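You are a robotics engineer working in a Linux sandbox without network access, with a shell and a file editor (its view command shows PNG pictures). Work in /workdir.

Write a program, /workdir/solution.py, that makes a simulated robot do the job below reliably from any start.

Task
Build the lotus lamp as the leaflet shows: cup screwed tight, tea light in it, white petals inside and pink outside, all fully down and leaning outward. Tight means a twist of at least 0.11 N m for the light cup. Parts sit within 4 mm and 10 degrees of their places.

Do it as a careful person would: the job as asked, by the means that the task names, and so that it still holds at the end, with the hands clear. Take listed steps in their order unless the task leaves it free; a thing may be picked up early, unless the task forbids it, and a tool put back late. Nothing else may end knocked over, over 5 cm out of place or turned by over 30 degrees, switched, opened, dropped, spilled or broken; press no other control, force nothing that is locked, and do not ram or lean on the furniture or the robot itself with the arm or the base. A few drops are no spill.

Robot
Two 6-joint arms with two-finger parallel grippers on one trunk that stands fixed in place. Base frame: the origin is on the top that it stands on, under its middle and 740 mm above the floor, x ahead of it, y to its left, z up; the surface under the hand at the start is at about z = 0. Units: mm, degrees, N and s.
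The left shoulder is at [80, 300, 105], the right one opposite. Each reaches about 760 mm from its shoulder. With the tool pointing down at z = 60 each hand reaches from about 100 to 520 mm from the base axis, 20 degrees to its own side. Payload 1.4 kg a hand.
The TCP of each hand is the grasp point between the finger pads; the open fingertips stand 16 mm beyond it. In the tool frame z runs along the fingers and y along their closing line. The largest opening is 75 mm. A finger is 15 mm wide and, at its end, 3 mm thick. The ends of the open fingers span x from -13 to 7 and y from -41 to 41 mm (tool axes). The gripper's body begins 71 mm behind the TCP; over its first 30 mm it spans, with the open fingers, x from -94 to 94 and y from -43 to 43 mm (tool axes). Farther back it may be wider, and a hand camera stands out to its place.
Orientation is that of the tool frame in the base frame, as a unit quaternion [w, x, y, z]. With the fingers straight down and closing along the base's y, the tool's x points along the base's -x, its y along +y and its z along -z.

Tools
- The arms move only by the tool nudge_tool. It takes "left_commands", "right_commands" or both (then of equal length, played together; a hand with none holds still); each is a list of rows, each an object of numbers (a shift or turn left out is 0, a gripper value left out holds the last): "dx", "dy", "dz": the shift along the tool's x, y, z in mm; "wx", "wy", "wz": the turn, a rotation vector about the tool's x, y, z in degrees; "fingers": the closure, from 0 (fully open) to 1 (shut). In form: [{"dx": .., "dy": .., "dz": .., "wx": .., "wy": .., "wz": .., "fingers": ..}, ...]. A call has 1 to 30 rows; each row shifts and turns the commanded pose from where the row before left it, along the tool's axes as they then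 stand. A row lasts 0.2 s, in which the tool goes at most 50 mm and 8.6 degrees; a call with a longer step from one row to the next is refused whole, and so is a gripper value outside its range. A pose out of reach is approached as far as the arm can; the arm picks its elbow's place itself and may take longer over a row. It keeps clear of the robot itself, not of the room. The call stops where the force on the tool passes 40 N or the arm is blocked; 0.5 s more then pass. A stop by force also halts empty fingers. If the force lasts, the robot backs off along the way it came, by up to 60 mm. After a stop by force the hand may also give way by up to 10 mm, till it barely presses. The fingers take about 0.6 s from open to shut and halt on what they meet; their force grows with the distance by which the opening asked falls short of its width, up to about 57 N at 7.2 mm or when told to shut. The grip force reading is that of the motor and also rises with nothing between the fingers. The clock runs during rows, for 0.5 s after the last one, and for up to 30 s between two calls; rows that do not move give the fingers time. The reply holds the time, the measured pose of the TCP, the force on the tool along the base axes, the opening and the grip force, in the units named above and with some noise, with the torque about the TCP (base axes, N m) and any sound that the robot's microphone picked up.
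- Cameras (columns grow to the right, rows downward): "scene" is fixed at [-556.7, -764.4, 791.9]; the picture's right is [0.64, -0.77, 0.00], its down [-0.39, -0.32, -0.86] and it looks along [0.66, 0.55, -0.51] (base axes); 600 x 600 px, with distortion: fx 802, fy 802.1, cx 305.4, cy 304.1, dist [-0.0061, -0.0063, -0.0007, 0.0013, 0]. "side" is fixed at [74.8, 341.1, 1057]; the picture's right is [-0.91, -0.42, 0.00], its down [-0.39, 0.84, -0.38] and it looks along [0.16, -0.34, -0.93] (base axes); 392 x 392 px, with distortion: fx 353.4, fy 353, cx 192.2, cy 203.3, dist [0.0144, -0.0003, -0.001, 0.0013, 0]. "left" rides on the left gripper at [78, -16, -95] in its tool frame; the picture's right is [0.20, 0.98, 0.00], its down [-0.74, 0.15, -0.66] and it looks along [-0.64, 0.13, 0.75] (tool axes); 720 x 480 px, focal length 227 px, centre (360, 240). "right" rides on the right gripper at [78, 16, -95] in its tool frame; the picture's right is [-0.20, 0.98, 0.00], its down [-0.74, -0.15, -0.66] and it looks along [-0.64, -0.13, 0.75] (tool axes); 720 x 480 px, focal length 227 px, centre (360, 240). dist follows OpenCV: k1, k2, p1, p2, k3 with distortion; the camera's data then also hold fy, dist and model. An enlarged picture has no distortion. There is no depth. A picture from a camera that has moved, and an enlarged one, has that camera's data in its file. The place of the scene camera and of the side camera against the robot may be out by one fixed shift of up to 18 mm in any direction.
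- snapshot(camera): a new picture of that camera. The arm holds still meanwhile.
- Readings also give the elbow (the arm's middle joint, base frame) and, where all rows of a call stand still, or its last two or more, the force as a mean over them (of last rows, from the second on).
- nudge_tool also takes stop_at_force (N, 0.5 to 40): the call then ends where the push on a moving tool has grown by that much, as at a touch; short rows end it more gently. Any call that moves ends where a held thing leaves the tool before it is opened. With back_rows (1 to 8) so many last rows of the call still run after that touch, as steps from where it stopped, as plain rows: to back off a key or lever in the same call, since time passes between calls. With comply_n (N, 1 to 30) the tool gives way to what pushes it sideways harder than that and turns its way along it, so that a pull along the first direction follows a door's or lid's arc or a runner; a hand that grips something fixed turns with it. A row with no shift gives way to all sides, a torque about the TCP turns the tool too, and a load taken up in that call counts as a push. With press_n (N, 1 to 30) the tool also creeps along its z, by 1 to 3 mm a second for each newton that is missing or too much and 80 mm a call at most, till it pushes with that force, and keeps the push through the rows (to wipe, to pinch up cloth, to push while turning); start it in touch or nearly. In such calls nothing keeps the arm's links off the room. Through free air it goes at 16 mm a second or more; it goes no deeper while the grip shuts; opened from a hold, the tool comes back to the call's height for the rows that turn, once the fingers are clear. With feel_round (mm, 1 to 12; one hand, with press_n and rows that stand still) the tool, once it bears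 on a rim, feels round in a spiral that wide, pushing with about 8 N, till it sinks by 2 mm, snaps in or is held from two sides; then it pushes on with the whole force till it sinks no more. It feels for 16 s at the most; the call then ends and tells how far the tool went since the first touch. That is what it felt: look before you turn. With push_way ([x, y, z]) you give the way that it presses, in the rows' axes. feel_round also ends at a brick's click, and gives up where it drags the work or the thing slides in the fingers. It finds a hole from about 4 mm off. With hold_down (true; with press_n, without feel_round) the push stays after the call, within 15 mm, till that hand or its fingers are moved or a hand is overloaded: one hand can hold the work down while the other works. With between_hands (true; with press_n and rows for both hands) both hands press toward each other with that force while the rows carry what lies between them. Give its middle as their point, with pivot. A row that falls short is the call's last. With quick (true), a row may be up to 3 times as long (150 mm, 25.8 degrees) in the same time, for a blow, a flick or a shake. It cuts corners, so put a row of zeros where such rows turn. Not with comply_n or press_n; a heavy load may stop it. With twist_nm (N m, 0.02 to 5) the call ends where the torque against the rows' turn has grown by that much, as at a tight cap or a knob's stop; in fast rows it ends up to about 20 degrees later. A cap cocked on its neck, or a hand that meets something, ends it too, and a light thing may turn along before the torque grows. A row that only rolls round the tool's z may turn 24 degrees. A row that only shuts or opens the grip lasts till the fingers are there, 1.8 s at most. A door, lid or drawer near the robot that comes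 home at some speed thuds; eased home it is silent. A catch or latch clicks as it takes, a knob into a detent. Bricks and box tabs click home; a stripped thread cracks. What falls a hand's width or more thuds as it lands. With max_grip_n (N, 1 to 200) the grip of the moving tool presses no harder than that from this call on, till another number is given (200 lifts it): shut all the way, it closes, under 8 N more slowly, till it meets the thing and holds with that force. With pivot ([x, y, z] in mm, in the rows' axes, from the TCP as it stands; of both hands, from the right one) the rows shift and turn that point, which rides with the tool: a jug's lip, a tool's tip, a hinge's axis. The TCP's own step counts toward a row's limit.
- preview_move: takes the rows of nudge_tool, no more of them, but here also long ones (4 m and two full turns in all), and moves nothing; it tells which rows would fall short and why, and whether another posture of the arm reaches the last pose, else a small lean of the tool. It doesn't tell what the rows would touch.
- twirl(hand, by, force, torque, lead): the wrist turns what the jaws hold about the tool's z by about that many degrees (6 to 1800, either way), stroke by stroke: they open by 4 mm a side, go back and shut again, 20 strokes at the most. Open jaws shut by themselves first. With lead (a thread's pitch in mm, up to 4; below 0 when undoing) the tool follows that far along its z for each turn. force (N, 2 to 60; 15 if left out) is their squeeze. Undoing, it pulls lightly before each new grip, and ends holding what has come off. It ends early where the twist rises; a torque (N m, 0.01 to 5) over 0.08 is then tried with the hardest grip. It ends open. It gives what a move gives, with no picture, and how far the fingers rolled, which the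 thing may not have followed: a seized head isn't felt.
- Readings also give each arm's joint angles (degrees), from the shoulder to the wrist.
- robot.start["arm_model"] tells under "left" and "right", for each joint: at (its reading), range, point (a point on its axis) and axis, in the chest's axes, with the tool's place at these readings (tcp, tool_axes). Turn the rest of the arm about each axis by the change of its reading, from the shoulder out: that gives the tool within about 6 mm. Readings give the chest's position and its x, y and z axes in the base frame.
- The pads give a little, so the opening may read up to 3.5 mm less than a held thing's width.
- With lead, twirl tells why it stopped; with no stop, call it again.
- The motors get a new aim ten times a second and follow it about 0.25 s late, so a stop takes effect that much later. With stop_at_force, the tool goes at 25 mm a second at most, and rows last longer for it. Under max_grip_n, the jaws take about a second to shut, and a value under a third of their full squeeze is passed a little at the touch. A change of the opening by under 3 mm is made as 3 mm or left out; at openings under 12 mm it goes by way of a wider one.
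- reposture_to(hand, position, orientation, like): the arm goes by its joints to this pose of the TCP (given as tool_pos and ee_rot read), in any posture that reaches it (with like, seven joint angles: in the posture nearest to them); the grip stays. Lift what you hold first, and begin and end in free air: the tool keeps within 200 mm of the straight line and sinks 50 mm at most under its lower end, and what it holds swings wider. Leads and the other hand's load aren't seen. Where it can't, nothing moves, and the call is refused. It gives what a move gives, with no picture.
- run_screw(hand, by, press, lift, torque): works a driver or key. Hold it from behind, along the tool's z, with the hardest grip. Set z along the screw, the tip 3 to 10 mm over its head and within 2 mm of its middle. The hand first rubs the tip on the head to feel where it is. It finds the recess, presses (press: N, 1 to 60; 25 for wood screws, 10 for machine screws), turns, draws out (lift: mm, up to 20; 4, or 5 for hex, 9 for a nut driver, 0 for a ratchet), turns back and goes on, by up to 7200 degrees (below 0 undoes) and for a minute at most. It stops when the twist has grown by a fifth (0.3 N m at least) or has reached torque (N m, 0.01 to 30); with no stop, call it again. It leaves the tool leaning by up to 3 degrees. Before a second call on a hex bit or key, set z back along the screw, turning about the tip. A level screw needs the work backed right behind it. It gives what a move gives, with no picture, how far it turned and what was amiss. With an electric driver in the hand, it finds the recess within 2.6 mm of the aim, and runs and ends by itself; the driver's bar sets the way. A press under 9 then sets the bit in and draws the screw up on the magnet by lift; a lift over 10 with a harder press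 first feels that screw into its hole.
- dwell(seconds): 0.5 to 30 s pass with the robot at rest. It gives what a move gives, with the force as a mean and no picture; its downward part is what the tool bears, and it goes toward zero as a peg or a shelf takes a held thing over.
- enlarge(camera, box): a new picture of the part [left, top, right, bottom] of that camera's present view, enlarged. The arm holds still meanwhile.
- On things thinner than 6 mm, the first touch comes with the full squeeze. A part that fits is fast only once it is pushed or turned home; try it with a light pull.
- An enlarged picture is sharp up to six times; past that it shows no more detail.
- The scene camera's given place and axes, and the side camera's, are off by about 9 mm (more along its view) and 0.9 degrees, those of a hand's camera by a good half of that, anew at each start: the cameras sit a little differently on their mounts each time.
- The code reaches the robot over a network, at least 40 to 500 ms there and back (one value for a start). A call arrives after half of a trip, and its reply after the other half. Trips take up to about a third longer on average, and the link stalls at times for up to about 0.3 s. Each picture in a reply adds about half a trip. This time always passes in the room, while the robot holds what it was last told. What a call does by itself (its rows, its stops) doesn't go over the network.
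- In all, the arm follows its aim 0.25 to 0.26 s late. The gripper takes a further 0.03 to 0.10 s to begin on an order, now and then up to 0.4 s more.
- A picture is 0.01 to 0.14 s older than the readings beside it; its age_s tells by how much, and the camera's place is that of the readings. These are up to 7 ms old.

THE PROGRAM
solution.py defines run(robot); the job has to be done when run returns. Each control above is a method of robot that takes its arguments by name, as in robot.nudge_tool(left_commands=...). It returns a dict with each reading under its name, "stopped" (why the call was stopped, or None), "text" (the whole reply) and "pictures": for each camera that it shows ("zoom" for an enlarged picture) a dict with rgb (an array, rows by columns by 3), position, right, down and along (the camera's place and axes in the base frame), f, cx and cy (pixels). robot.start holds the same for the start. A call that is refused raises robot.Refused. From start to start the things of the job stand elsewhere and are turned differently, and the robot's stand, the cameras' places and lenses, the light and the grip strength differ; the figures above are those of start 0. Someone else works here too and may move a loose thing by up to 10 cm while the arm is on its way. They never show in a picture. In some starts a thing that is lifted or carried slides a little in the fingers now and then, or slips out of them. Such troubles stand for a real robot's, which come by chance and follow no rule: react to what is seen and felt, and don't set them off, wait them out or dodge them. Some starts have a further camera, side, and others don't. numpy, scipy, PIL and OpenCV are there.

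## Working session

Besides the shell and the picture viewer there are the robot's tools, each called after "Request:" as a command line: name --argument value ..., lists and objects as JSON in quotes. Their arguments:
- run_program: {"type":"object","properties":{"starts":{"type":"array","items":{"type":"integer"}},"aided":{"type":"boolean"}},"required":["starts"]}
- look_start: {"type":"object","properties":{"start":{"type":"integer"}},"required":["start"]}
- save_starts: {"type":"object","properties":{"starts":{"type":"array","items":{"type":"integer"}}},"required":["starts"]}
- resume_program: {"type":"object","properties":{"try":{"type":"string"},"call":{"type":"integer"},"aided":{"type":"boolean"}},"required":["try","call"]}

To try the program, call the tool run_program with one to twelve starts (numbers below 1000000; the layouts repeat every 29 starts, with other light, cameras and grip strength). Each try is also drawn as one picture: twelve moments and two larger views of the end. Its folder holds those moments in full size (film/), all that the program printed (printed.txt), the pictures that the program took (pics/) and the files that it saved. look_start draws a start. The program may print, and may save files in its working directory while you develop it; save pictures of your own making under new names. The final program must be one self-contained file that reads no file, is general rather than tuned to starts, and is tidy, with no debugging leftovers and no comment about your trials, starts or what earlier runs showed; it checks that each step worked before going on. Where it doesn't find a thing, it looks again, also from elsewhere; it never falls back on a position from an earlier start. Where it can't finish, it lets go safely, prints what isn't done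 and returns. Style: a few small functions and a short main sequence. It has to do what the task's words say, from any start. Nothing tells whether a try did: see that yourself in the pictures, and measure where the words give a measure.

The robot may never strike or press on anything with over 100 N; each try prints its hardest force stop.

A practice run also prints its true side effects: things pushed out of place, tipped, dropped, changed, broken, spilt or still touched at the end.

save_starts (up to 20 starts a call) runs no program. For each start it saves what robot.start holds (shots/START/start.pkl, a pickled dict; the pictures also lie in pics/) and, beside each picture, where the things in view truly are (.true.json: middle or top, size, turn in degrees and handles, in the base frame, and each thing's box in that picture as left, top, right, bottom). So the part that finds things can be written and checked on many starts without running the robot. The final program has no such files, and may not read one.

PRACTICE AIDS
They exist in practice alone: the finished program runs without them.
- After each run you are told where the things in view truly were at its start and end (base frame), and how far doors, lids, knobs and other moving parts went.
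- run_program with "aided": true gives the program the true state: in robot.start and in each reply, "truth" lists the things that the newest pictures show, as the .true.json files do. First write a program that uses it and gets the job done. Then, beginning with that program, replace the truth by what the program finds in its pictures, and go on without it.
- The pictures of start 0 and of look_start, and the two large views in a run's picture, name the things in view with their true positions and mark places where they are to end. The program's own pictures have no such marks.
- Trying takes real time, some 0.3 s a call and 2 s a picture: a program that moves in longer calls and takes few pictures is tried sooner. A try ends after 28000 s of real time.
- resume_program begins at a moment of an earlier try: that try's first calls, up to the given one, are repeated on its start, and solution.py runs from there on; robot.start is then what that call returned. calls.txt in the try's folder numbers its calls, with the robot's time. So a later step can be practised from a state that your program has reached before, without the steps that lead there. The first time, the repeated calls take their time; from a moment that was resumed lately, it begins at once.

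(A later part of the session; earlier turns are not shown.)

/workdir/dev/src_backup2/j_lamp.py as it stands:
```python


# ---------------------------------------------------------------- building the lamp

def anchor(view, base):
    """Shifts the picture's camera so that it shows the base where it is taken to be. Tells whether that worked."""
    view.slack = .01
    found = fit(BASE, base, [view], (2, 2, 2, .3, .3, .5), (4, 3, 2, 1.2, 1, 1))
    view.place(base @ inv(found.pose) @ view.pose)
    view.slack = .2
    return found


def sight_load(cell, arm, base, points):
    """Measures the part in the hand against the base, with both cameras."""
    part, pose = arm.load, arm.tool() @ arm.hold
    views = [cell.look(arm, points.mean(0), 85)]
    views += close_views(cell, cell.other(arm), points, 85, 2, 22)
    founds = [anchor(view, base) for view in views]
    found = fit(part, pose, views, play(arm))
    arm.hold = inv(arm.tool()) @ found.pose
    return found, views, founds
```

```bash
cd /workdir && cat src/j_lamp.py src/k_main.py; cat dev/wrapper.py; cat dev/load.py
```

```text
# ---------------------------------------------------------------- building the lamp

ORDER = (CUP, LIGHT, WHITE, PINK)


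class Job:
    """What is known of the job: the base's pose, the parts that lie about, and the seats that are filled."""

    def __init__(self, robot):
        self.cell, self.base = Cell(robot), None
        self.loose, self.filled = [], set()
        self.turned, self.tight = 0., False

    def lamp(self):
        """Points on the lamp, as far as it is built."""
        return apply(self.base, np.vstack([BASE.skin] + [apply(part.seats[k], part.skin) for part, k in self.filled]))

    def note(self, base=None):
        """Enters the lamp as an obstacle anew, at this pose if one is given."""
        self.base = self.base if base is None else base
        self.cell.put('lamp', self.lamp())

    def empty(self, part):
        return [k for k in range(len(part.seats)) if (part, k) not in self.filled]

    def missing(self):
        return [part for part in ORDER for _ in self.empty(part)]


class Endings:
    """The grips with which a part can be let go in an empty seat: their costs, and the seat for each.
    Seats that few grips serve are made cheap, so that they are filled while there is still a choice of parts."""

    def __init__(self, job, part):
        self.job, self.costs, self.places = job, {}, {}
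        yaws = [0] if isinstance(part, Petal) else range(0, 360, 45)
        self.seats = [(k, part.seats[k] @ turn('z', yaw) @ shift(z=part.drop)) for k in job.empty(part) for yaw in yaws]
        self.ease = dict.fromkeys(job.empty(part), 1)
        grips = [grip for grip in grips_of(part) if grip.name != 'tab' and grip.pose[2, 2] < .3]
        found = [way for arm in job.cell.arms for way in self.ways(arm, grips, .5)]
        for _, k, _, _ in found:
            self.ease[k] += 1
        self.enter(found)

    def ways(self, arm, grips, enough):
        return [((arm, grip), k, place, cost) for k, place in self.seats
                for grip, cost in placings(self.job.cell, arm, self.job.base @ place, grips, enough).items()]

    def enter(self, ways):
        for end, k, place, cost in ways:
            cost += 1.5 * np.log(self.ease[k])
            if cost < self.costs.get(end, np.inf):
                self.costs[end], self.places[end] = cost, (k, place)


def level_at(part, pose):
    """How low the fingers may go beside a measured part: they may just touch the table that it lies on."""
    lowest = apply(pose, part.skin)[:, 2].min()
    return (lowest if -8 < lowest < 4.5 else 0.) - .8


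def starts_at(job, thing):
    """Costs and links of all grips that can pick the thing up; it costs more if others lie on it."""
    cell, skin = job.cell, thing.skin()
    others = [other.skin() for other in job.loose if other is not thing]
    covered = sum(((cdist(other[:, :2], skin[:, :2]) < 3) & (other[:, None, 2] > skin[:, 2] + 6)).any() for other in others)
    cell.put(thing, None)
    cell.floor = level_at(thing.part, thing.pose)
    starts = [(cost + 4 * covered, (arm, grip, thing)) for arm in cell.arms for cost, grip in picks(cell, arm, thing.part, thing.pose)]
    cell.floor = 0.
    cell.put(thing, skin)
    return starts


def remeasure(job, arm, thing):
    """Measures a loose thing, and its neighbours as far as they show. Returns the pictures."""
    job.cell.park(job.cell.other(arm))
    thing.pose, views = measure(job.cell, arm, thing.part, thing.part.guesses(thing.pose))
    for other in job.loose:
        if other is not thing and cdist(other.skin(), thing.skin()).min() < 25:
            found = best_fit(other.part, other.part.guesses(other.pose), views)
            if sure(found) and found.count > 80:
                other.pose = found.pose
                job.cell.put(other, other.skin())
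    return views


def fetch(job, part, endings):
    """Picks up the part of this kind that is easiest to bring to a seat. Returns the arm that holds it."""
    cell, measured, views = job.cell, None, []
    starts = {thing: starts_at(job, thing) for thing in job.loose if thing.part is part}
    if not starts:
        raise Trouble('no loose %s is to be seen' % part.name)
    for attempt in range(7):
        links = [(cost - (2 + attempt) * (link[::2] == measured), link) for each in starts.values() for cost, link in each]
        if links:
            arm, grip, thing = (cheapest(cell, part, links, endings.costs) or [min(links, key=lambda item: item[0])[1]])[0]
        else:
            thing = list(starts)[attempt % len(starts)]
            arm, grip = cell.arms[int(thing.pose[1, 3] < 0)], None
        if (arm, thing) == measured and grip:
            seize(cell, arm, part, thing.pose, grip, views)
            job.loose.remove(thing)
            cell.put(thing, None)
            cell.slide(arm, shift(z=35) @ arm.tool(arm.goal()), 12)
            return arm
        measured, views = (arm, thing), remeasure(job, arm, thing)
        starts[thing] = starts_at(job, thing)
    raise Trouble('no %s can be picked up' % part.name)


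def lay_down(job, arm):
    """Puts the part in the hand on a free spot of the table, if it can where both arms reach it."""
    cell, part = job.cell, arm.load
    spots = grid(np.arange(140, 480, 20), np.arange(-460, 461, 20), [20])
    spots = spots[np.argsort(abs(spots[:, 1]) / 8 + abs(spots[:, 0] - 280) / 8 - np.minimum(cell.tree.query(spots)[0], 85))[:25]]
    lying = turn('x', (105, -55)) if isinstance(part, Petal) else [np.eye(4)]
    for attitude in [*lying, *turn('x', 180) @ turn('y', (0, 30, -30)) @ arm.hold]:
        poses = turn('z', np.arange(0, 360, 20)) @ attitude @ shift(*-part.centre)
        poses = shift(*-apply(poses, part.centre).T) @ poses
        lowest = min(apply(poses[0], part.skin)[:, 2].min(), apply(poses[0] @ inv(arm.hold), FINGERTIPS)[2] - 3)
        poses = (shift(spots[:, 0], spots[:, 1], 2 - lowest)[:, None] @ poses).reshape(-1, 4, 4)
        tools = [replace(arm.grip, pose=pose @ inv(arm.hold), cost=k / 150) for k, pose in enumerate(poses)]
        ways = options(cell, arm, tools, [(np.eye(4), 0, None), (np.eye(4), 30, None), (shift(z=40), 0, 0)], 0)
        if ways:
            tool = min(ways, key=ways.get).pose
            cell.park(cell.other(arm))
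            cell.travel(arm, arm.solve(shift(z=40) @ tool)[0])
            cell.slide(arm, tool, 5, stop_at_force=15)
            let_go(cell, arm)
            return
    raise Trouble('there is no room to put the %s down' % part.name)


def anchor(job, views):
    """Finds the base in these pictures, and shifts their cameras so that they agree on its pose."""
    found = []
    for view in views:
        view.slack = .01
        found.append(fit(BASE, job.base, [view], (2.5, 2.5, 2, .3, .3, 1), (5, 3, 2, 1.2, 1, 1)))
    good = [each for each in found if each.share > .5 and each.count > 40]
    if not good:
        raise Trouble('the base is not where it was')
    job.note(upright(job.base @ motion(np.mean([twist(inv(job.base) @ each.pose) for each in good], 0))))
    for view, each in zip(views, found):
        view.slack = .2 if any(each is one for one in good) else 1.5
        view.place(job.base @ inv(each.pose) @ view.pose if view.slack < 1 else view.pose)


def sight_load(job, arm):
    """Measures the part in the hand against the base, with both arms' cameras."""
    cell, part = job.cell, arm.load
    pose = arm.tool() @ arm.hold
    views = [cell.look(arm, (apply(pose, part.centre) + apply(job.base, BASE.centre)) / 2, 90)]
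    views += close_views(cell, cell.other(arm), apply(pose, part.balls[part.balls[:, 2] < 30]), 90, 2, 22)
    anchor(job, views)
    found = best_fit(part, holds(arm), views, favour=1.2)
    if found.share < .2:
        raise Trouble('the %s is not seen in the hand' % part.name)
    return found.pose


def sink(cell, arm, place):
    """Lowers the part in the hand from just over the mouth to that pose. Tells False where it is held up on the way."""
    mouth = arm.load.mouth - arm.load.drop
    aim = cell.come_down(arm, shift(z=mouth + 3) @ place @ inv(arm.hold), arm.hold[:3, 3], 4)
    for height, extra in [(height, 0) for height in (mouth - 4.5, mouth - 10) if height > 3] + [(0, 2)]:
        cell.slide(arm, shift(z=height - extra - mouth - 3) @ aim, 2, stop_at_force=20)
        off = (arm.tool() @ arm.hold - place)[:3, 3]
        if off[2] > height + 2.7 or norm(off[:2]) > 3:
            return False
    return True


def seat(job, arm, k, place):
    """Sets the part in the hand into its seat and lets go. Tells False, with the part still held, if that needs another plan."""
    cell, part = job.cell, arm.load
    hover = shift(z=part.mouth - part.drop + 9) @ place
    cell.park(cell.other(arm))
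    cell.travel(arm, arm.solve(job.base @ shift(z=APPROACH) @ place @ inv(arm.hold))[0])
    for attempt in range(4):
        cell.slide(arm, shift(z=4) @ job.base @ hover @ inv(arm.hold), 6)
        cell.come_down(arm, job.base @ hover @ inv(arm.hold), PADS, 1)
        arm.hold = inv(arm.tool()) @ sight_load(job, arm)
        if not placings(cell, arm, job.base @ place, [held(arm)], -3):
            break
        if sink(cell, arm, job.base @ place @ shift(*RNG.normal(0, .3 * attempt, 2))):
            let_go(cell, arm, 7, 25)
            job.filled.add((part, k))
            job.note()
            views = [cell.look(each, apply(job.base @ place, part.centre), 70) for each in cell.arms if not each.parked()]
            if shown(part, job.base @ part.seats[k], views) < .5:
                raise Trouble('the %s has not stayed in its seat' % part.name)
            return True
        cell.withdraw(arm, shift(z=(hover[2, 3] - (arm.tool() @ arm.hold)[2, 3])) @ arm.tool())
    cell.withdraw(arm, shift(z=APPROACH + place[2, 3] - hover[2, 3]) @ arm.tool(arm.goal()))
    return False


def fit_part(job, part):
    """Brings one part of this kind from the table to an empty seat."""
    endings = Endings(job, part)
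    arm = fetch(job, part, endings)
    for _ in range(6):
        grip = held(arm)
        endings.enter(endings.ways(arm, [grip], -1))
        links = cheapest(job.cell, part, [(0, (arm, grip, arm))], endings.costs)
        if not links:
            break
        if len(links) > 1:
            arm = hand_over(job.cell, arm, *links[1][1:])
        elif seat(job, arm, *endings.places[arm, grip]):
            return
    raise Trouble('the %s cannot be seated as it is held' % part.name)


def longest_stroke(job):
    """The arm that can turn the cup farthest in one go, with its grips along that way, 5 degrees apart and clockwise."""
    best, place = (None, []), job.base @ CUP.seats[0] @ shift(z=3)
    for arm, lean in itertools.product(job.cell.arms, (0, -12, 12, -20, 20)):
        grip = grips_at('wall', shift(z=22), 45.6, [6.], [180 + lean])[0]
        grips = [replace(grip, pose=place @ turn('z', -yaw) @ grip.pose) for yaw in range(0, 360, 5)]
        free = options(job.cell, arm, grips, [(shift(z=up), 0, None) for up in (0, 35)], 1.5)
        for first in range(len(grips)):
            stroke = list(itertools.takewhile(free.__contains__, grips[first:] + grips[:first]))[:40]
            if len(stroke) > len(best[1]) + abs(lean) / 6:
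                best = arm, stroke
    if len(best[1]) < 6:
        raise Trouble('no arm can turn the cup')
    return best


def tighten(job):
    """Screws the cup down stroke by stroke, till it stands against the asked twist twice in a row."""
    cell = job.cell
    arm, stroke = longest_stroke(job)
    arm.grip, planned = stroke[0], job.base
    cell.park(cell.other(arm))
    cell.travel(arm, arm.solve(shift(z=35) @ stroke[len(stroke) // 2].pose)[0], arm.grip.opening)
    anchor(job, [cell.look(arm, apply(job.base, BASE.centre), 100)])
    poses = job.base @ inv(planned) @ np.array([grip.pose for grip in stroke])
    cell.slide(arm, poses[len(poses) // 2], 6, stop_at_force=20)
    path, at, stands = arm.solve(poses)[0], len(poses) // 2, 0
    for _ in range(30):
        if at:
            cell.follow(arm, path[:at][::-1])
        cell.shut(arm, 28)
        if abs(arm.width - 44) > 3:
            job.filled.discard((CUP, 0))
            raise Trouble('the cup is not on its stud')
        start = arm.tool()
        stopped = cell.follow(arm, np.linspace(path[0], path[5], 13)[1:] if stands else path[1:], twist_nm=.25 if stands else .2)
        advance = apart(start, arm.tool())[1]
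        at = int(norm(path - arm.q).argmin())
        job.turned += advance
        stands = (stands + 1 if advance < 8 else 1) if stopped else 0
        cell.open_to(arm, arm.grip.opening)
        if stands == 3:
            job.tight = True
            cell.withdraw(arm, shift(z=35) @ arm.tool(arm.goal()))
            return
        cell.follow(arm, path[[at]])
    raise Trouble('the cup does not get tight')


# ---------------------------------------------------------------- the job

def inspect(job):
    """Looks the lamp over, and notes which seats are truly filled."""
    cell = job.cell
    arm = cell.arms[int(job.base[1, 3] < 0)]
    cell.park(cell.other(arm))
    job.note(find_base(cell, arm, job.base))
    if job.tight:
        views = close_views(cell, arm, apply(job.base, circle(60, 90)), 135, 3, 48, 170)
        job.filled = {(CUP, 0)} | {(part, k) for part in ORDER[1:] for k, place in enumerate(part.seats)
                                   if shown(part, job.base @ place, views) > .7}
        job.note()


def survey(job):
    """Finds the parts that are still needed, and all that is in the way."""
    cell = job.cell
    cell.middle = job.base[1, 3]
    places = grid(np.arange(90, 601, 50), cell.middle + np.arange(-500, 501, 50), [10])
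    told = np.tile(np.eye(3) / 6, (len(places), 1, 1))
    views = [view for arm in cell.arms for view in overviews(cell, arm, told, places)]
    job.note(find_base(cell, cell.arms[1], job.base))
    job.loose, rest = read_table(views, job.lamp(), cell.middle, job.missing())
    cell.floor, cell.wall = 0., 750.
    cell.put('rest', rest)
    for thing in job.loose:
        cell.put(thing, thing.skin())


def clear_hands(job):
    """Lets go of what is not safely held, puts down what is, and takes both arms out of the way."""
    cell = job.cell
    if all(arm.load for arm in cell.arms):
        let_go(cell, cell.arms[0])
    for arm in sorted(cell.arms, key=lambda arm: bool(arm.load)):
        if arm.pinching and not arm.load:
            cell.open_to(arm, arm.width + 12 if arm.width > 3.5 else 14)
        if cell.clearance(arm, arm.q) < 12:
            cell.withdraw(arm, shift(z=APPROACH) @ arm.tool() if arm.load else arm.tool() @ shift(z=-APPROACH))
        if arm.load:
            lay_down(job, arm)
        cell.park(arm)


def build(job):
    """Goes on from whatever state the job is in, up to the last check."""
    if job.base is None:
        job.note(calibrate(job.cell))
    else:
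        job.cell.forget(135. if len(job.filled) > 1 else 100.)
        inspect(job)
    survey(job)
    for part in ORDER:
        while job.empty(part):
            fit_part(job, part)
        if not job.tight:
            tighten(job)
    inspect(job)
    if job.missing():
        raise Trouble('a %s is not in its seat' % job.missing()[0].name)


def run(robot):
    job = Job(robot)
    for step in [build, clear_hands] * 10:
        try:
            step(job)
        except Trouble as trouble:
            print('Trouble:', trouble)
        else:
            if step is clear_hands and job.tight and not job.missing():
                print('The lamp is built.')
                return
    print('Not done:', ', '.join([part.name for part in job.missing()] + ['tightening the cup'] * (not job.tight)))
import sys; sys.path.insert(0,'/workdir/dev'); import tr
def run(robot):
    tr.LIMIT[0]=1500
    try: tr.M.run(tr.begin(robot))
    except SystemExit: pass
import glob as _g, os as _o
for _f in sorted(_g.glob('/workdir/src/*.py')): exec(compile(open(_f).read(),_f,'exec'))
np.set_printoptions(suppress=True,linewidth=200,precision=2)
import pickle,sys,time
PAL=np.array([(0,0,0),(160,80,30),(160,80,255),(255,255,255),(120,120,120),(0,255,255),(0,160,0),(40,90,140),(0,0,160)],np.uint8)
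def overlay(view,rgb,items=(),labels=False):
    im=(PAL[view.labels] if labels else rgb[...,::-1]).copy()
    if not labels: im[view.labels==HIDDEN]=im[view.labels==HIDDEN]//2+np.array([0,0,50],np.uint8)
    for shape,pose in items:
        for c,P,n in shape.edges(view,pose):
            if not len(P): continue
            miss,ok,vis=view.match(c,P,n,1.)
            for p,m,o in zip(view.project(P),miss,ok):
                if abs(p).max()<3000: cv2.circle(im,tuple((p*16).astype(int)),20,(0,255,0) if o and abs(m)<.6 else (0,0,255),-1,cv2.LINE_AA,4)
    return im
def tile(ims,cols,w,out='/workdir/dev/v.png'):
    ims=[cv2.resize(i,(w,int(i.shape[0]*w/i.shape[1])),interpolation=cv2.INTER_AREA) for i in ims]
    h=max(i.shape[0] for i in ims); ims=[np.pad(i,((0,h-i.shape[0]),(0,0),(0,0))) for i in ims]
    while len(ims)%cols: ims.append(ims[0]*0)
    cv2.imwrite(out,np.vstack([np.hstack(ims[i:i+cols]) for i in range(0,len(ims),cols)]))
def truepose(t):
    n=t['name']
    if n=='lotus base': return BASE,shift(*t['centre'][:2])@turn('z',t['yaw']-18)
    if n=='light cup': return CUP,shift(*t['centre'])@shift(z=-14)
    if n=='battery tea light': return LIGHT,shift(*t['centre'])@shift(z=-22.5)
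    if n!='lotus petal': return None,None
    k=PINK if t['size'][0]>50 else WHITE; V=np.vstack([c for _,c in k.solids]); c=(V.max(0)+V.min(0))/2
    return k,shift(*t['centre'])@turn('z',t['yaw'])@turn('x',(1 if t['tilt']>85 else -1)*t['tilt'])@shift(*-c)
```

```bash
cd /workdir && cat dev/tr.py dev/hooks.py dev/aid.py; cat dev/e_fric2.py dev/t28.py dev/t29.py; ls; ls runs 2>/dev/null | tail
```

```text
# development: step log and checkpoints around the real program
from aid import *
import load as M, traceback
R=None; JOB=[None]; LIMIT=[1e9]
def T(): return R.t
def note(*a): R.say('==',*a); print(f'#{R.n} t{T():.0f}',*a,file=NOTES,flush=True)
def nm(x):
    if isinstance(x,(Arm,Part,Grip)): return x.name
    if isinstance(x,Thing): return f'{x.part.name}@{apply(x.pose,x.part.centre).round().astype(int).tolist()}'
    if isinstance(x,(int,np.integer)): return str(x)
    return ''
def wrap(name,after=None):
    f=getattr(M,name)
    def g(*a,**k):
        if R.t>LIMIT[0]: note('time limit'); raise SystemExit
        note(name,*filter(None,map(nm,a)))
        try: r=f(*a,**k)
        except Trouble as e:
            if not hasattr(e,'told'): e.told=1; note('!!!!',name,e,[f.name+':'+str(f.lineno) for f in traceback.extract_tb(e.__traceback__)[1:] if f.name not in('g','<lambda>')])
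            raise
        if after: after(r,*a)
        return r
    setattr(M,name,g)
def truth(names,near):
    if not R.truth: return ''
    c=[t for t in R.truth if any(n in t['name'] for n in names)]
    if not c: return ''
    t=min(c,key=lambda t:norm(np.array(t['centre'])-near)); return t['centre'],t['yaw'],t['tilt']
def ck(name):
    job=JOB[0]; d={k:v for k,v in job.cell.__dict__.items() if k not in('robot','tree')}
    pickle.dump((d,{k:v for k,v in job.__dict__.items() if k!='cell'},R.n),open(f'ck{R.n:04d}_{name}.pkl','wb'))
def a_survey(r,job): note('  base',twist(job.base)[[0,1,5]].round(),[nm(t) for t in job.loose]); ck('survey')
def a_fit(r,job,part): ck(part.name.split()[0])
def a_seize(r,cell,arm,part,pose,grip,views): note('  width %.1f of %.1f'%(arm.width,grip.width),'slid',twist(inv(grip.pose)@inv(arm.hold)).round(1))
def a_sight(r,job,arm):
    P=job.base@arm.load.seats; S=P[norm(P[:,:2,3]-r[:2,3]).argmin()]; s=''
    B=[truepose(t)[1] for t in R.truth or [] if t['name']=='lotus base']
    if B:
        G=frame_map(job.base,R.truth); part=arm.load; V=np.vstack([c for _,c in part.solids]); c=(V.max(0)+V.min(0))/2
        c2=[t for t in R.truth if truepose(t)[0] is part]
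        if c2:
            t=min(c2,key=lambda t:norm(apply(G,np.array(t['centre'],float))-apply(r,c))); s=('true centre - seen',(apply(inv(S),apply(G,np.array(t['centre'],float)))-apply(inv(S)@r,c)).round(1),'tilt',t['tilt'])
    note('  seen',twist(inv(S)@r).round(1),'believed',twist(inv(S)@arm.tool()@arm.hold).round(1),*s)
def a_inspect(r,job): note('  filled',sorted((p.name[0],k) for p,k in job.filled))
_shown=M.shown
def shown(part,pose,views):
    r=_shown(part,pose,views); R.say('    shown',part.name,round(r,2)); 
    if len(views)>1 or r<.7: note('  shown',part.name,round(r,2),[round(float(_shown(part,pose,[v])),2) for v in views])
    return r
M.shown=shown
_best=M.best_fit
def best_fit(part,guesses,views,*a,**k):
    was=SNAP[0]; SNAP[0]=False; f=_best(part,guesses,views,*a,**k); SNAP[0]=was
    if len(views)<8:
        note('  best_fit',part.name,[v.n for v in views],'share %.2f n %d'%(f.share,f.count),'moved %.1f/%.0f'%(norm(apply(f.pose,part.centre)-apply(guesses[0][0],part.centre)),apart(f.pose,guesses[0][0])[1]))
        if was:
            for v,d in zip(views,f.shifts): snap(v,[(part,shift(*d)@f.pose)],'' if not os.path.exists(f'o{v.n:03d}.jpg') else 'n')
    return f
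M.best_fit=best_fit
for n,a in dict(calibrate=None,survey=a_survey,inspect=a_inspect,clear_hands=None,lay_down=None,fit_part=a_fit,remeasure=None,seize=a_seize,hand_over=None,seat=None,sight_load=a_sight,
                tighten=lambda r,job:(note('  turned',round(job.turned)),ck('tight')),build=None).items(): wrap(n,a)
IN=[None]
_sink=M.sink
def sink(cell,arm,place):
    IN[0]=place; OUT.clear()
    try: r=_sink(cell,arm,place)
    finally: IN[0]=None
    note('  sink',r,' '.join(OUT)); return r
M.sink=sink; OUT=[]
_fo=Cell.follow
def fo(cell,arm,path,**k):
    r=_fo(cell,arm,path,**k)
    if IN[0] is not None and arm.load: OUT.append(('|' if k else '')+'(%.1f %.1f %.1f)'%tuple((inv(IN[0])@arm.tool()@arm.hold)[:3,3])+('F%.0f'%arm.force[2] if k else ''))
    return r
Cell.follow=fo
_init=Job.__init__
def init(s,robot): _init(s,robot); JOB[0]=s
Job.__init__=init
def begin(robot):
    global R,NOTES
    R=Log(robot); NOTES=open('notes.txt','w'); return R
def resume(robot,path):
    R=begin(robot); d,j,n=pickle.load(open(glob.glob(path)[0],'rb')); R.n=n
    cell=Cell.__new__(Cell); cell.__dict__.update(d); cell.robot=R; cell.put('mast',Cell.MAST)
    for a in cell.arms: a.read(robot.start)
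    job=Job.__new__(Job); job.__dict__.update(j); job.cell=cell; JOB[0]=job
    return job
# development hooks: log of calls, overlays
import load,re
from load import *
class Log:
    def __init__(s,robot): s.r=robot; s.start=robot.start; s.Refused=robot.Refused; s.truth=robot.start.get('truth'); s.f=open('log.txt','w'); s.n=0; s.t=0; s.looks=0; s.rgb=None; s.known={}
    def say(s,*a): print(*a,file=s.f,flush=True)
    def __getattr__(s,k):
        def call(**a):
            r=getattr(s.r,k)(**a); s.n+=1; s.last=r; s.t=r.get('time',s.t)
            if r.get('truth'): s.truth=r['truth']
            if k in('snapshot','enlarge'): s.pic=list(r['pictures'].values())[0]; s.rgb=s.pic['rgb']
            else:
                h='left' if 'left_commands' in a or a.get('hand')=='left' else 'right'
                s.say(f"#{s.n} t={r['time']} {k} {h} n={len(a.get(h+'_commands',()))}",{x:y for x,y in a.items() if 'commands' not in x} or '',r[h+'_tool_pos'],'F',r[h+'_contact_force'],'M',r[h+'_moment'],'w',r[h+'_width'],r[h+'_finger_force'],'STOP '+str(r['stopped']) if r['stopped'] else '')
                extra=[l for l in r['text'].split('\n') if not re.match(r'(left|right)_[a-z_ ]*:|time:|chest',l) and 'joints allow' not in l]
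                if extra: s.say('    |',' | '.join(extra)[:600])
            return r
        return call
_look=Cell.look
def look(cell,arm,*a,**k):
    v=_look(cell,arm,*a,**k); v.rgb=cell.robot.rgb; v.n=cell.robot.n; v.R=cell.robot
    cell.robot.looks+=1
    with open('views.pkl','ab') as f: pickle.dump(dict(n=v.n,k=cell.robot.looks,arm=arm.name,pic={x:y for x,y in cell.robot.pic.items() if x!='rgb'},truth=cell.robot.truth,
        arms=[{x:getattr(b,x) for x in('reading','q','width','errors','table_tone','hold')} for b in cell.arms]),f)
    return v
Cell.look=look
_follow=Cell.follow
def follow(cell,arm,path,**k):
    r=_follow(cell,arm,path,**k); T=arm.shoulder@chain(np.array(path[-1]))[-1]
    cell.robot.say('    lag',arm.reading[:3,3]-T[:3,3],twist(arm.reading@inv(T))[3:],'q',arm.q.round(0)); return r
Cell.follow=follow
def snap(view,items,name=''):
    cv2.imwrite(f'o{view.n:03d}{name}.jpg',overlay(view,view.rgb,items))

_fit=load.fit
SNAP=[True]
def fit(shape,pose,views,*a,**k):
    f=_fit(shape,pose,views,*a,**k)
    R=getattr(views[-1],'R',None)
    if R is not None and shape is not DRUM:
        R.say('    fit',getattr(shape,'name','base'),[v.n for v in views],'moved',twist(inv(pose@shift(*shape.centre))@f.pose@shift(*shape.centre)),'share %.2f n %d'%(f.share,f.count),'shifts',norm(f.shifts).round(1))
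        if SNAP[0] and shape is not BASE:
            for v,d in zip(views,f.shifts): snap(v,[(shape,shift(*d)@f.pose)])
    return f
load.fit=fit
def replay(run,which=None):
    """yields views of a run"""
    import glob
    files=[f for f in sorted(glob.glob(run+'/pics/*.png'),key=lambda f:int(f.split('/')[-1].split('_')[0])) if '/000_' not in f]
    st=pickle.load(open('/workdir/shots/0/start.pkl','rb')); f=open(run+'/views.pkl','rb')
    while True:
        try: d=pickle.load(f)
        except EOFError: return
        if which is not None and d['n'] not in which: continue
        class R:
            start=st; n=d['n']
            def snapshot(s,camera): return dict(pictures={camera:s.pic})
        r=R(); r.pic=dict(d['pic'],rgb=cv2.imread(files[d['k']-1])[...,::-1].copy()); c=Cell(r)
        for a,x in zip(c.arms,d['arms']): a.__dict__.update(x)
        v=_look(c,c.arms[d['arm']=='right']); v.rgb=r.pic['rgb']; v.n=d['n']; v.truth=d['truth']; v.cell=c
        yield v
# development: checkpoints and a world made from the truth
from hooks import *
import copyreg,os,json,glob
def _part(n): return {p.name:p for p in (WHITE,PINK,CUP,LIGHT,DRUM,RACK)}[n]
for _c in (Part,Petal,Round,Cup): copyreg.pickle(_c,lambda p:(_part,(p.name,)))
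def _obj(cls,d):
    o=getattr(load,cls).__new__(getattr(load,cls)); o.__dict__.update(d); return o
for _n in ('Arm','Grip','Thing','Fit'):
    if hasattr(load,_n): copyreg.pickle(getattr(load,_n),lambda o:(_obj,(type(o).__name__,o.__dict__)))
START=int(os.getcwd().split('start')[-1]) if 'start' in os.getcwd() else 0
def save(cell,name,**extra):
    d={k:v for k,v in cell.__dict__.items() if k not in('robot','tree')}
    pickle.dump((d,cell.robot.n,cell.robot.known,extra),open(f'/workdir/dev/ck/{START}_{name}.pkl','wb'))
    print('checkpoint',name,'call',cell.robot.n); cell.robot.say('CHECKPOINT',name,cell.robot.n)
def restore(robot,name):
    d,n,known,extra=pickle.load(open(f'/workdir/dev/ck/{START}_{name}.pkl','rb'))
    cell=Cell.__new__(Cell); cell.__dict__.update(d); cell.robot=Log(robot); cell.robot.n=n; cell.robot.known=known; cell.put('mast',Cell.MAST)
    for a in cell.arms: a.read(robot.start)
    return cell,extra
def layout(s):
    th={}
    for f in _g.glob(f'/workdir/shots/{s%29}/pics/*.true.json'):
        for t in json.load(open(f))['things']: th[(t['name'],tuple(t['centre']))]=t
    return list(th.values())
import glob as _g
def frame_map(base,truth):
    B=truepose([t for t in truth if t['name']=='lotus base'][0])[1]
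    return min((base@turn('z',72*k)@inv(B) for k in range(5)),key=lambda G:abs(twist(G)[5]))
def boxpts(t,G):
    w,h,z=t['size']; n=lambda v:int(v/5)+2
    P=np.vstack([grid(np.linspace(-w/2,w/2,n(w)),np.linspace(-h/2,h/2,n(h)),[z/2]),grid(np.linspace(-w/2,w/2,n(w)),[-h/2,h/2],np.linspace(-z/2,z/2,n(z))),grid([-w/2,w/2],np.linspace(-h/2,h/2,n(h)),np.linspace(-z/2,z/2,n(z)))])
    return apply(G@shift(*t['centre'])@turn('z',t['yaw']),P)
def brief(R,*names):
    return [(t['name'][-5:],t['centre'],t['yaw'],t['tilt']) for t in R.truth if any(n in t['name'] for n in names)]
def rel(R,seat,G=None):
    """true pose of the petal nearest to a seat, in the true seat's frame"""
    R.snapshot(camera='side') if 'side' in R.cams else R.snapshot(camera='scene')
    B=[truepose(t)[1] for t in R.truth if t['name']=='lotus base']
    c=[t for t in R.truth if t['name']=='lotus petal']
    if not c or not B: return None
    t=min(c,key=lambda t:norm(np.array(t['centre'])-seat[:3,3]-[0,0,50])); part,P=truepose(t)
    S=B[0]@part.slots@shift(z=-SLOT_DEPTH); S=S[norm(S[:,:3,3]-seat[:3,3]).argmin()]
    V=np.vstack([c for _,c in part.solids]); c=(V.max(0)+V.min(0))/2
    return 'centre off',(apply(inv(S),np.array(t['centre']))-c).round(1).tolist(),'yaw',round((t['yaw']-twist(S)[5]+180)%360-180),'tilt',t['tilt']
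Log.cams=('side',)
from aid import *
POST=[[31,6,105,33,-29,-34],[43,24,84,33,10,11],[30,30,80,20,30,40],[20,35,70,60,-10,60],[45,10,100,10,20,-30],[35,20,95,60,-25,20]]
PROF={'now':[1,1,.6,.3,0],'ease':[1,1,.6,.35,.2,.1,.05,0],'slow':[1,1,.85,.7,.55,.4,.3,.2,.1,0],'fine':[1,1,.6,.4,.3,.22,.16,.11,.07,.04,.02,0]}
def run(robot):
    R=Log(robot); cell=Cell(R); arm=cell.arms[START%2]; rec=[]
    for a in cell.arms: cell.park(a)
    for n in range(2):
        q=np.array(POST[(START//2+3*n)%6],float)*[-arm.side,1,1,1,-arm.side,-arm.side]
        T=arm.tool(q); T[2,3]=175; q=arm.solve(T)[0]
        cell.travel(arm,q); point=apply(inv(T),T[:3,3]-[0,0,55])
        goal,above=arm.solve(shift(z=[0,9])@T)[0]
        up=np.copysign(np.maximum(abs(above-goal),STICKING),above-goal)
        for rep in range(6):
            for name,p in PROF.items():
                aim=shift(*RNG.normal(0,.6,3))@T
                lag=lambda P:apply(arm.tool(),point)-apply(P,point)
                cell.follow(arm,arm.solve(aim)[0]+up*np.array(p)[:,None]); a=lag(aim)
                cell.command(arm,'dwell',seconds=.6); b=lag(aim)
                step=(1.6,.6)[rep%2]
                cell.slide(arm,shift(z=-3)@aim,step); c=lag(shift(z=-3)@aim)
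                rec.append((n,name,step,a,b,c))
    pickle.dump(rec,open('rec.pkl','wb'))
from load import *
import glob,collections
S=collections.defaultdict(list)
for f in sorted(glob.glob('/workdir/runs/046_start*/rec.pkl')):
    rec=pickle.load(open(f,'rb'))
    for n in range(2):
        for name in('now','ease','slow','fine'):
            r=[x for x in rec if x[0]==n and x[1]==name]; a,b,c=[np.array([x[k] for x in r]) for k in(3,4,5)]
            print(f[-14:-8],n,name,'lag',a.mean(0).round(1),'sd',a.std(0,ddof=1).round(2),'creep',(b-a).mean(0).round(1),'then',[((c-a)[k::2].mean(0).round(1),c[k::2].std(0,ddof=1).round(1)) for k in(0,1)])
            S[name].append([a.var(0,ddof=1),((b-a)**2).mean(0),((c-a.mean(0))[::2]**2).mean(0),((c-a.mean(0))[1::2]**2).mean(0)])
for k,v in S.items(): print(k,np.sqrt(np.mean(v,0)).round(2).tolist())
from load import *
for s,n in((0,0),(2,0),(1,1)):
    rec=pickle.load(open(f'/workdir/runs/046_start{s}/rec.pkl','rb')); print(s,n)
    for x in rec:
        if x[0]==n: print('%-5s'%x[1],x[2],x[3].round(1),(x[5]-x[3]).round(1))
dev
log.txt
pics
runs
shots
solution.py
src
start0
045_start120
045_start121
045_start122
045_start123
046_start0
046_start1
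046_start2
046_start3
046_start4
046_start5
```

```bash
cd /workdir && cat dev/ds.py dev/t25.py dev/t26.py dev/ss.py dev/sn.py dev/ov.py dev/ed.py
```

```text
# offline set of in-hand measurements
import sys; sys.path.insert(0,'/workdir/dev')
from aid import *
import hooks,load as M
M.fit=hooks._fit
ST=pickle.load(open('/workdir/shots/0/start.pkl','rb'))
def collect(run):
    files=[f for f in sorted(glob.glob(run+'/pics/*.png'),key=lambda f:int(f.split('/')[-1].split('_')[0])) if '/000_' not in f]
    V={}; f=open(run+'/views.pkl','rb')
    while True:
        try: d=pickle.load(f)
        except EOFError: break
        d['file']=files[d['k']-1]; V[d['n']]=d
    cks=[(int(c.split('/ck')[-1][:4]),c) for c in sorted(glob.glob(run+'/ck*.pkl'))]
    out=[]; inside=False
    for l in open(run+'/notes.txt'):
        m=re.match(r'#(\d+) t(\d+) (.*)',l)
        if not m: continue
        n,t,r=m.groups(); n=int(n)
        if r.startswith('seat'): arm,k=r.split()[1],int(r.split()[2]); tries=0
        if r.startswith('seize'): grip=r.split()[-1]
        if r.startswith('sight_load'): inside=True
        if inside and 'best_fit' in r:
            inside=False; j=pickle.load(open([c for a,c in cks if a<=n][-1],'rb'))[1]
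            vs=[V[int(x)] for x in re.search(r'\[([^\]]*)\]',r).group(1).split(',')]
            out.append(dict(run=run.split('/')[-1],n=n,part=r.split()[1],arm=arm,k=k,grip=grip,views=vs,base=j['base'],filled={(p.name,i) for p,i in j['filled']},tries=tries,sink=None)); tries+=1
        if r.startswith('  sink'): out[-1]['sink']=r
    return out
PARTS={p.name.split()[0]:p for p in ORDER}
def build_views(s):
    vs=[]
    for d in s['views']:
        class R:
            start=ST
            def snapshot(s,camera): return dict(pictures={camera:s.pic})
        r=R(); r.pic=dict(d['pic'],rgb=cv2.imread(d['file'])[...,::-1].copy())
        c=CELL; c.robot=r
        for a,x in zip(c.arms,d['arms']): a.__dict__.update(x); a.load=None
        v=hooks._look(c,c.arms[d['arm']=='right']); v.rgb=r.pic['rgb']; v.n=d['n']; vs.append(v)
    arm=c.arms[s['arm']=='right']; arm.load=PARTS[s['part']]; arm.grip=Grip(s['grip'],None,0,0,0)
    if len(vs)>1: vs[0].slack=1.2
    job=Job.__new__(Job); job.cell=c; job.base=s['base']; job.filled={(PARTS[p.split()[0]],i) for p,i in s['filled']}
    return job,arm,vs
class _R: start=ST
CELL=Cell(_R())
def true_off(s,job,pose):
    part=PARTS[s['part']]; T=[t for d in s['views'] for t in d['truth'] or []]
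    V=np.vstack([c for _,c in part.solids]); c=(V.max(0)+V.min(0))/2
    G=frame_map(job.base,T); S=job.base@part.seats[s['k']]
    t=min([t for t in T if truepose(t)[0] is part],key=lambda t:norm(apply(G,np.array(t['centre'],float))-apply(pose,c)))
    return apply(inv(S),apply(G,np.array(t['centre'],float)))-apply(inv(S)@pose,c),t,S
if __name__=='__main__':
    D=[s for r in sorted(glob.glob('/workdir/runs/%s_*'%sys.argv[1])) for s in collect(r)]
    pickle.dump(D,open('/workdir/dev/ds%s.pkl'%sys.argv[1],'wb')); print(len(D))
from ds import *
D=[s for s in pickle.load(open('/workdir/dev/ds045.pkl','rb')) if s['part']=='white' and s['tries']==0]
for i,s in enumerate(D):
    job,arm,vs=build_views(s); anchor(job,vs); f=best_fit(arm.load,holds(arm),vs,favour=1.2)
    e,t,S=true_off(s,job,f.pose)
    L=np.c_[np.eye(3),np.radians(np.cross(np.eye(3),f.pose[:3,3]-apply(f.pose,arm.load.centre))).T]; C=S[:3,:3].T@L@f.spread@L.T@S[:3,:3]
    W=[apply(inv(S),v.pose[:3,3]) for v in vs]
    sk=s['sink'] or ''; last=re.findall(r'\(([^)]*)\)',sk.split('|')[0])
    print(i,s['run'][-3:],s['n'],s['arm'][0],s['k'],'+' if 'True' in sk else sk.count('|'),'pos',last[-1:] ,'T-S',e.round(1),'sd',np.sqrt(np.diag(C)).round(1),'n',f.count,'sl',[v.slack for v in vs],'az/el',[(int(np.degrees(np.arctan2(w[1],w[0]))),int(np.degrees(np.arcsin((w[2]-28)/norm(w-[0,0,28]))))) for w in W],flush=True)
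from ds import *
D=[s for s in pickle.load(open('/workdir/dev/ds045.pkl','rb')) if s['part']=='white' and s['tries']==0]
ims=[]
for i in map(int,sys.argv[1:]):
    s=D[i]; job,arm,vs=build_views(s); P0=[v.pose.copy() for v in vs]; anchor(job,vs); f=best_fit(arm.load,holds(arm),vs,favour=1.2)
    print(i,'shifts',f.shifts.round(1).tolist(),'anchor moved',[twist(inv(job.base@shift(z=53))@v.pose@inv(p)@job.base@shift(z=53)).round(1).tolist() for v,p in zip(vs,P0)])
    for v,d in zip(vs,f.shifts): ims.append(overlay(v,v.rgb,[(BASE,job.base),(arm.load,shift(*d)@f.pose)]))
tile(ims,3,660)
import sys,re,collections,numpy as np
np.set_printoptions(suppress=True,precision=2,linewidth=200)
S=collections.defaultdict(list); TS=collections.defaultdict(list)
for f in sys.argv[1:]:
    part=None; cur=None; line=[]
    for l in open(f):
        m=re.match(r'#(\d+) t(\d+) (.*)',l)
        if not m: continue
        n,t,r=m.groups()
        if r.startswith('fit_part'): part=r.split()[1]; cur=[]; S[part].append(cur); line.append([part[0],cur,n])
        if r.startswith('seat'): line[-1][0]=part[0]+r.split()[1][0].upper()+r.split()[2]
        if 'true centre' in r: ts=np.array(re.findall(r'\[([^\]]*)\]',r)[2].split(),float)
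        if r.startswith('  sink'):
            ok='True' in r; cur.append('+' if ok else str(r.count('|')))
            if 'ts' in dir(): TS[part,ok].append(ts)
    print(f.split('/')[1][-3:],' '.join(f"{p}{'' if c==['+'] else '#'+n+':'+''.join(c)}" for p,c,n in line))
for p,L in S.items():
    L=[c for c in L if c]; print(p,len(L),'first',sum(c[0]=='+' for c in L),'ever',sum('+' in c for c in L),'tries',sum(map(len,L)))
for k,v in TS.items(): print(k,len(v),np.mean(v,0),np.std(v,0))
import sys,re
for f in sys.argv[1:]:
    print('=====',f)
    L=open(f).read().split('\n'); bf=''
    for l in L:
        m=re.match(r'#(\d+) t(\d+) (.*)',l)
        if not m: continue
        n,t,r=m.groups()
        if r.startswith('sight_load'): kind=''; continue
        if 'best_fit' in r: bf=re.sub(r'.*share','sh',r); continue
        if 'base [' in r: continue
        r=re.sub(r'\s+',' ',r).replace('[ ','[').replace(' ]',']')
        if r.startswith(' seen'):
            v=[np_ for np_ in re.findall(r'\[([^\]]*)\]',r)]
            print(n,kind,'S',v[0],'| B',' '.join(v[1].split()[:3]),'| T-S',v[2] if len(v)>2 else '',bf.split(' moved')[0])
        else: print(n,'t'+t,r[:190])
import sys,glob; sys.path.insert(0,'/workdir/dev')
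from load import *
run=glob.glob('/workdir/runs/'+sys.argv[1]+'*')[0]
fs=sorted(glob.glob(run+'/o*.jpg'))
if len(sys.argv)>2 and sys.argv[2]!='all':
    a,b=map(int,sys.argv[2].split('-')); fs=[f for f in fs if a<=int(f.split('/')[-1][1:4])<=b]
cols=int(sys.argv[3]) if len(sys.argv)>3 else 3
ims=[cv2.imread(f) for f in fs]
for i,f in zip(ims,fs): cv2.putText(i,f.split('/')[-1][1:-4],(8,40),0,1.2,(255,255,0),2)
tile(ims,cols,1500//cols); print(len(fs))
def sub(f,a,b,n=1):
    f='/workdir/src/'+[x for x in sorted(__import__('os').listdir('/workdir/src')) if x.startswith(f)][0]
    s=open(f).read(); assert s.count(a)>=1,(f,a); assert n==0 or s.count(a)==1,('many',f,a); open(f,'w').write(s.replace(a,b))
```

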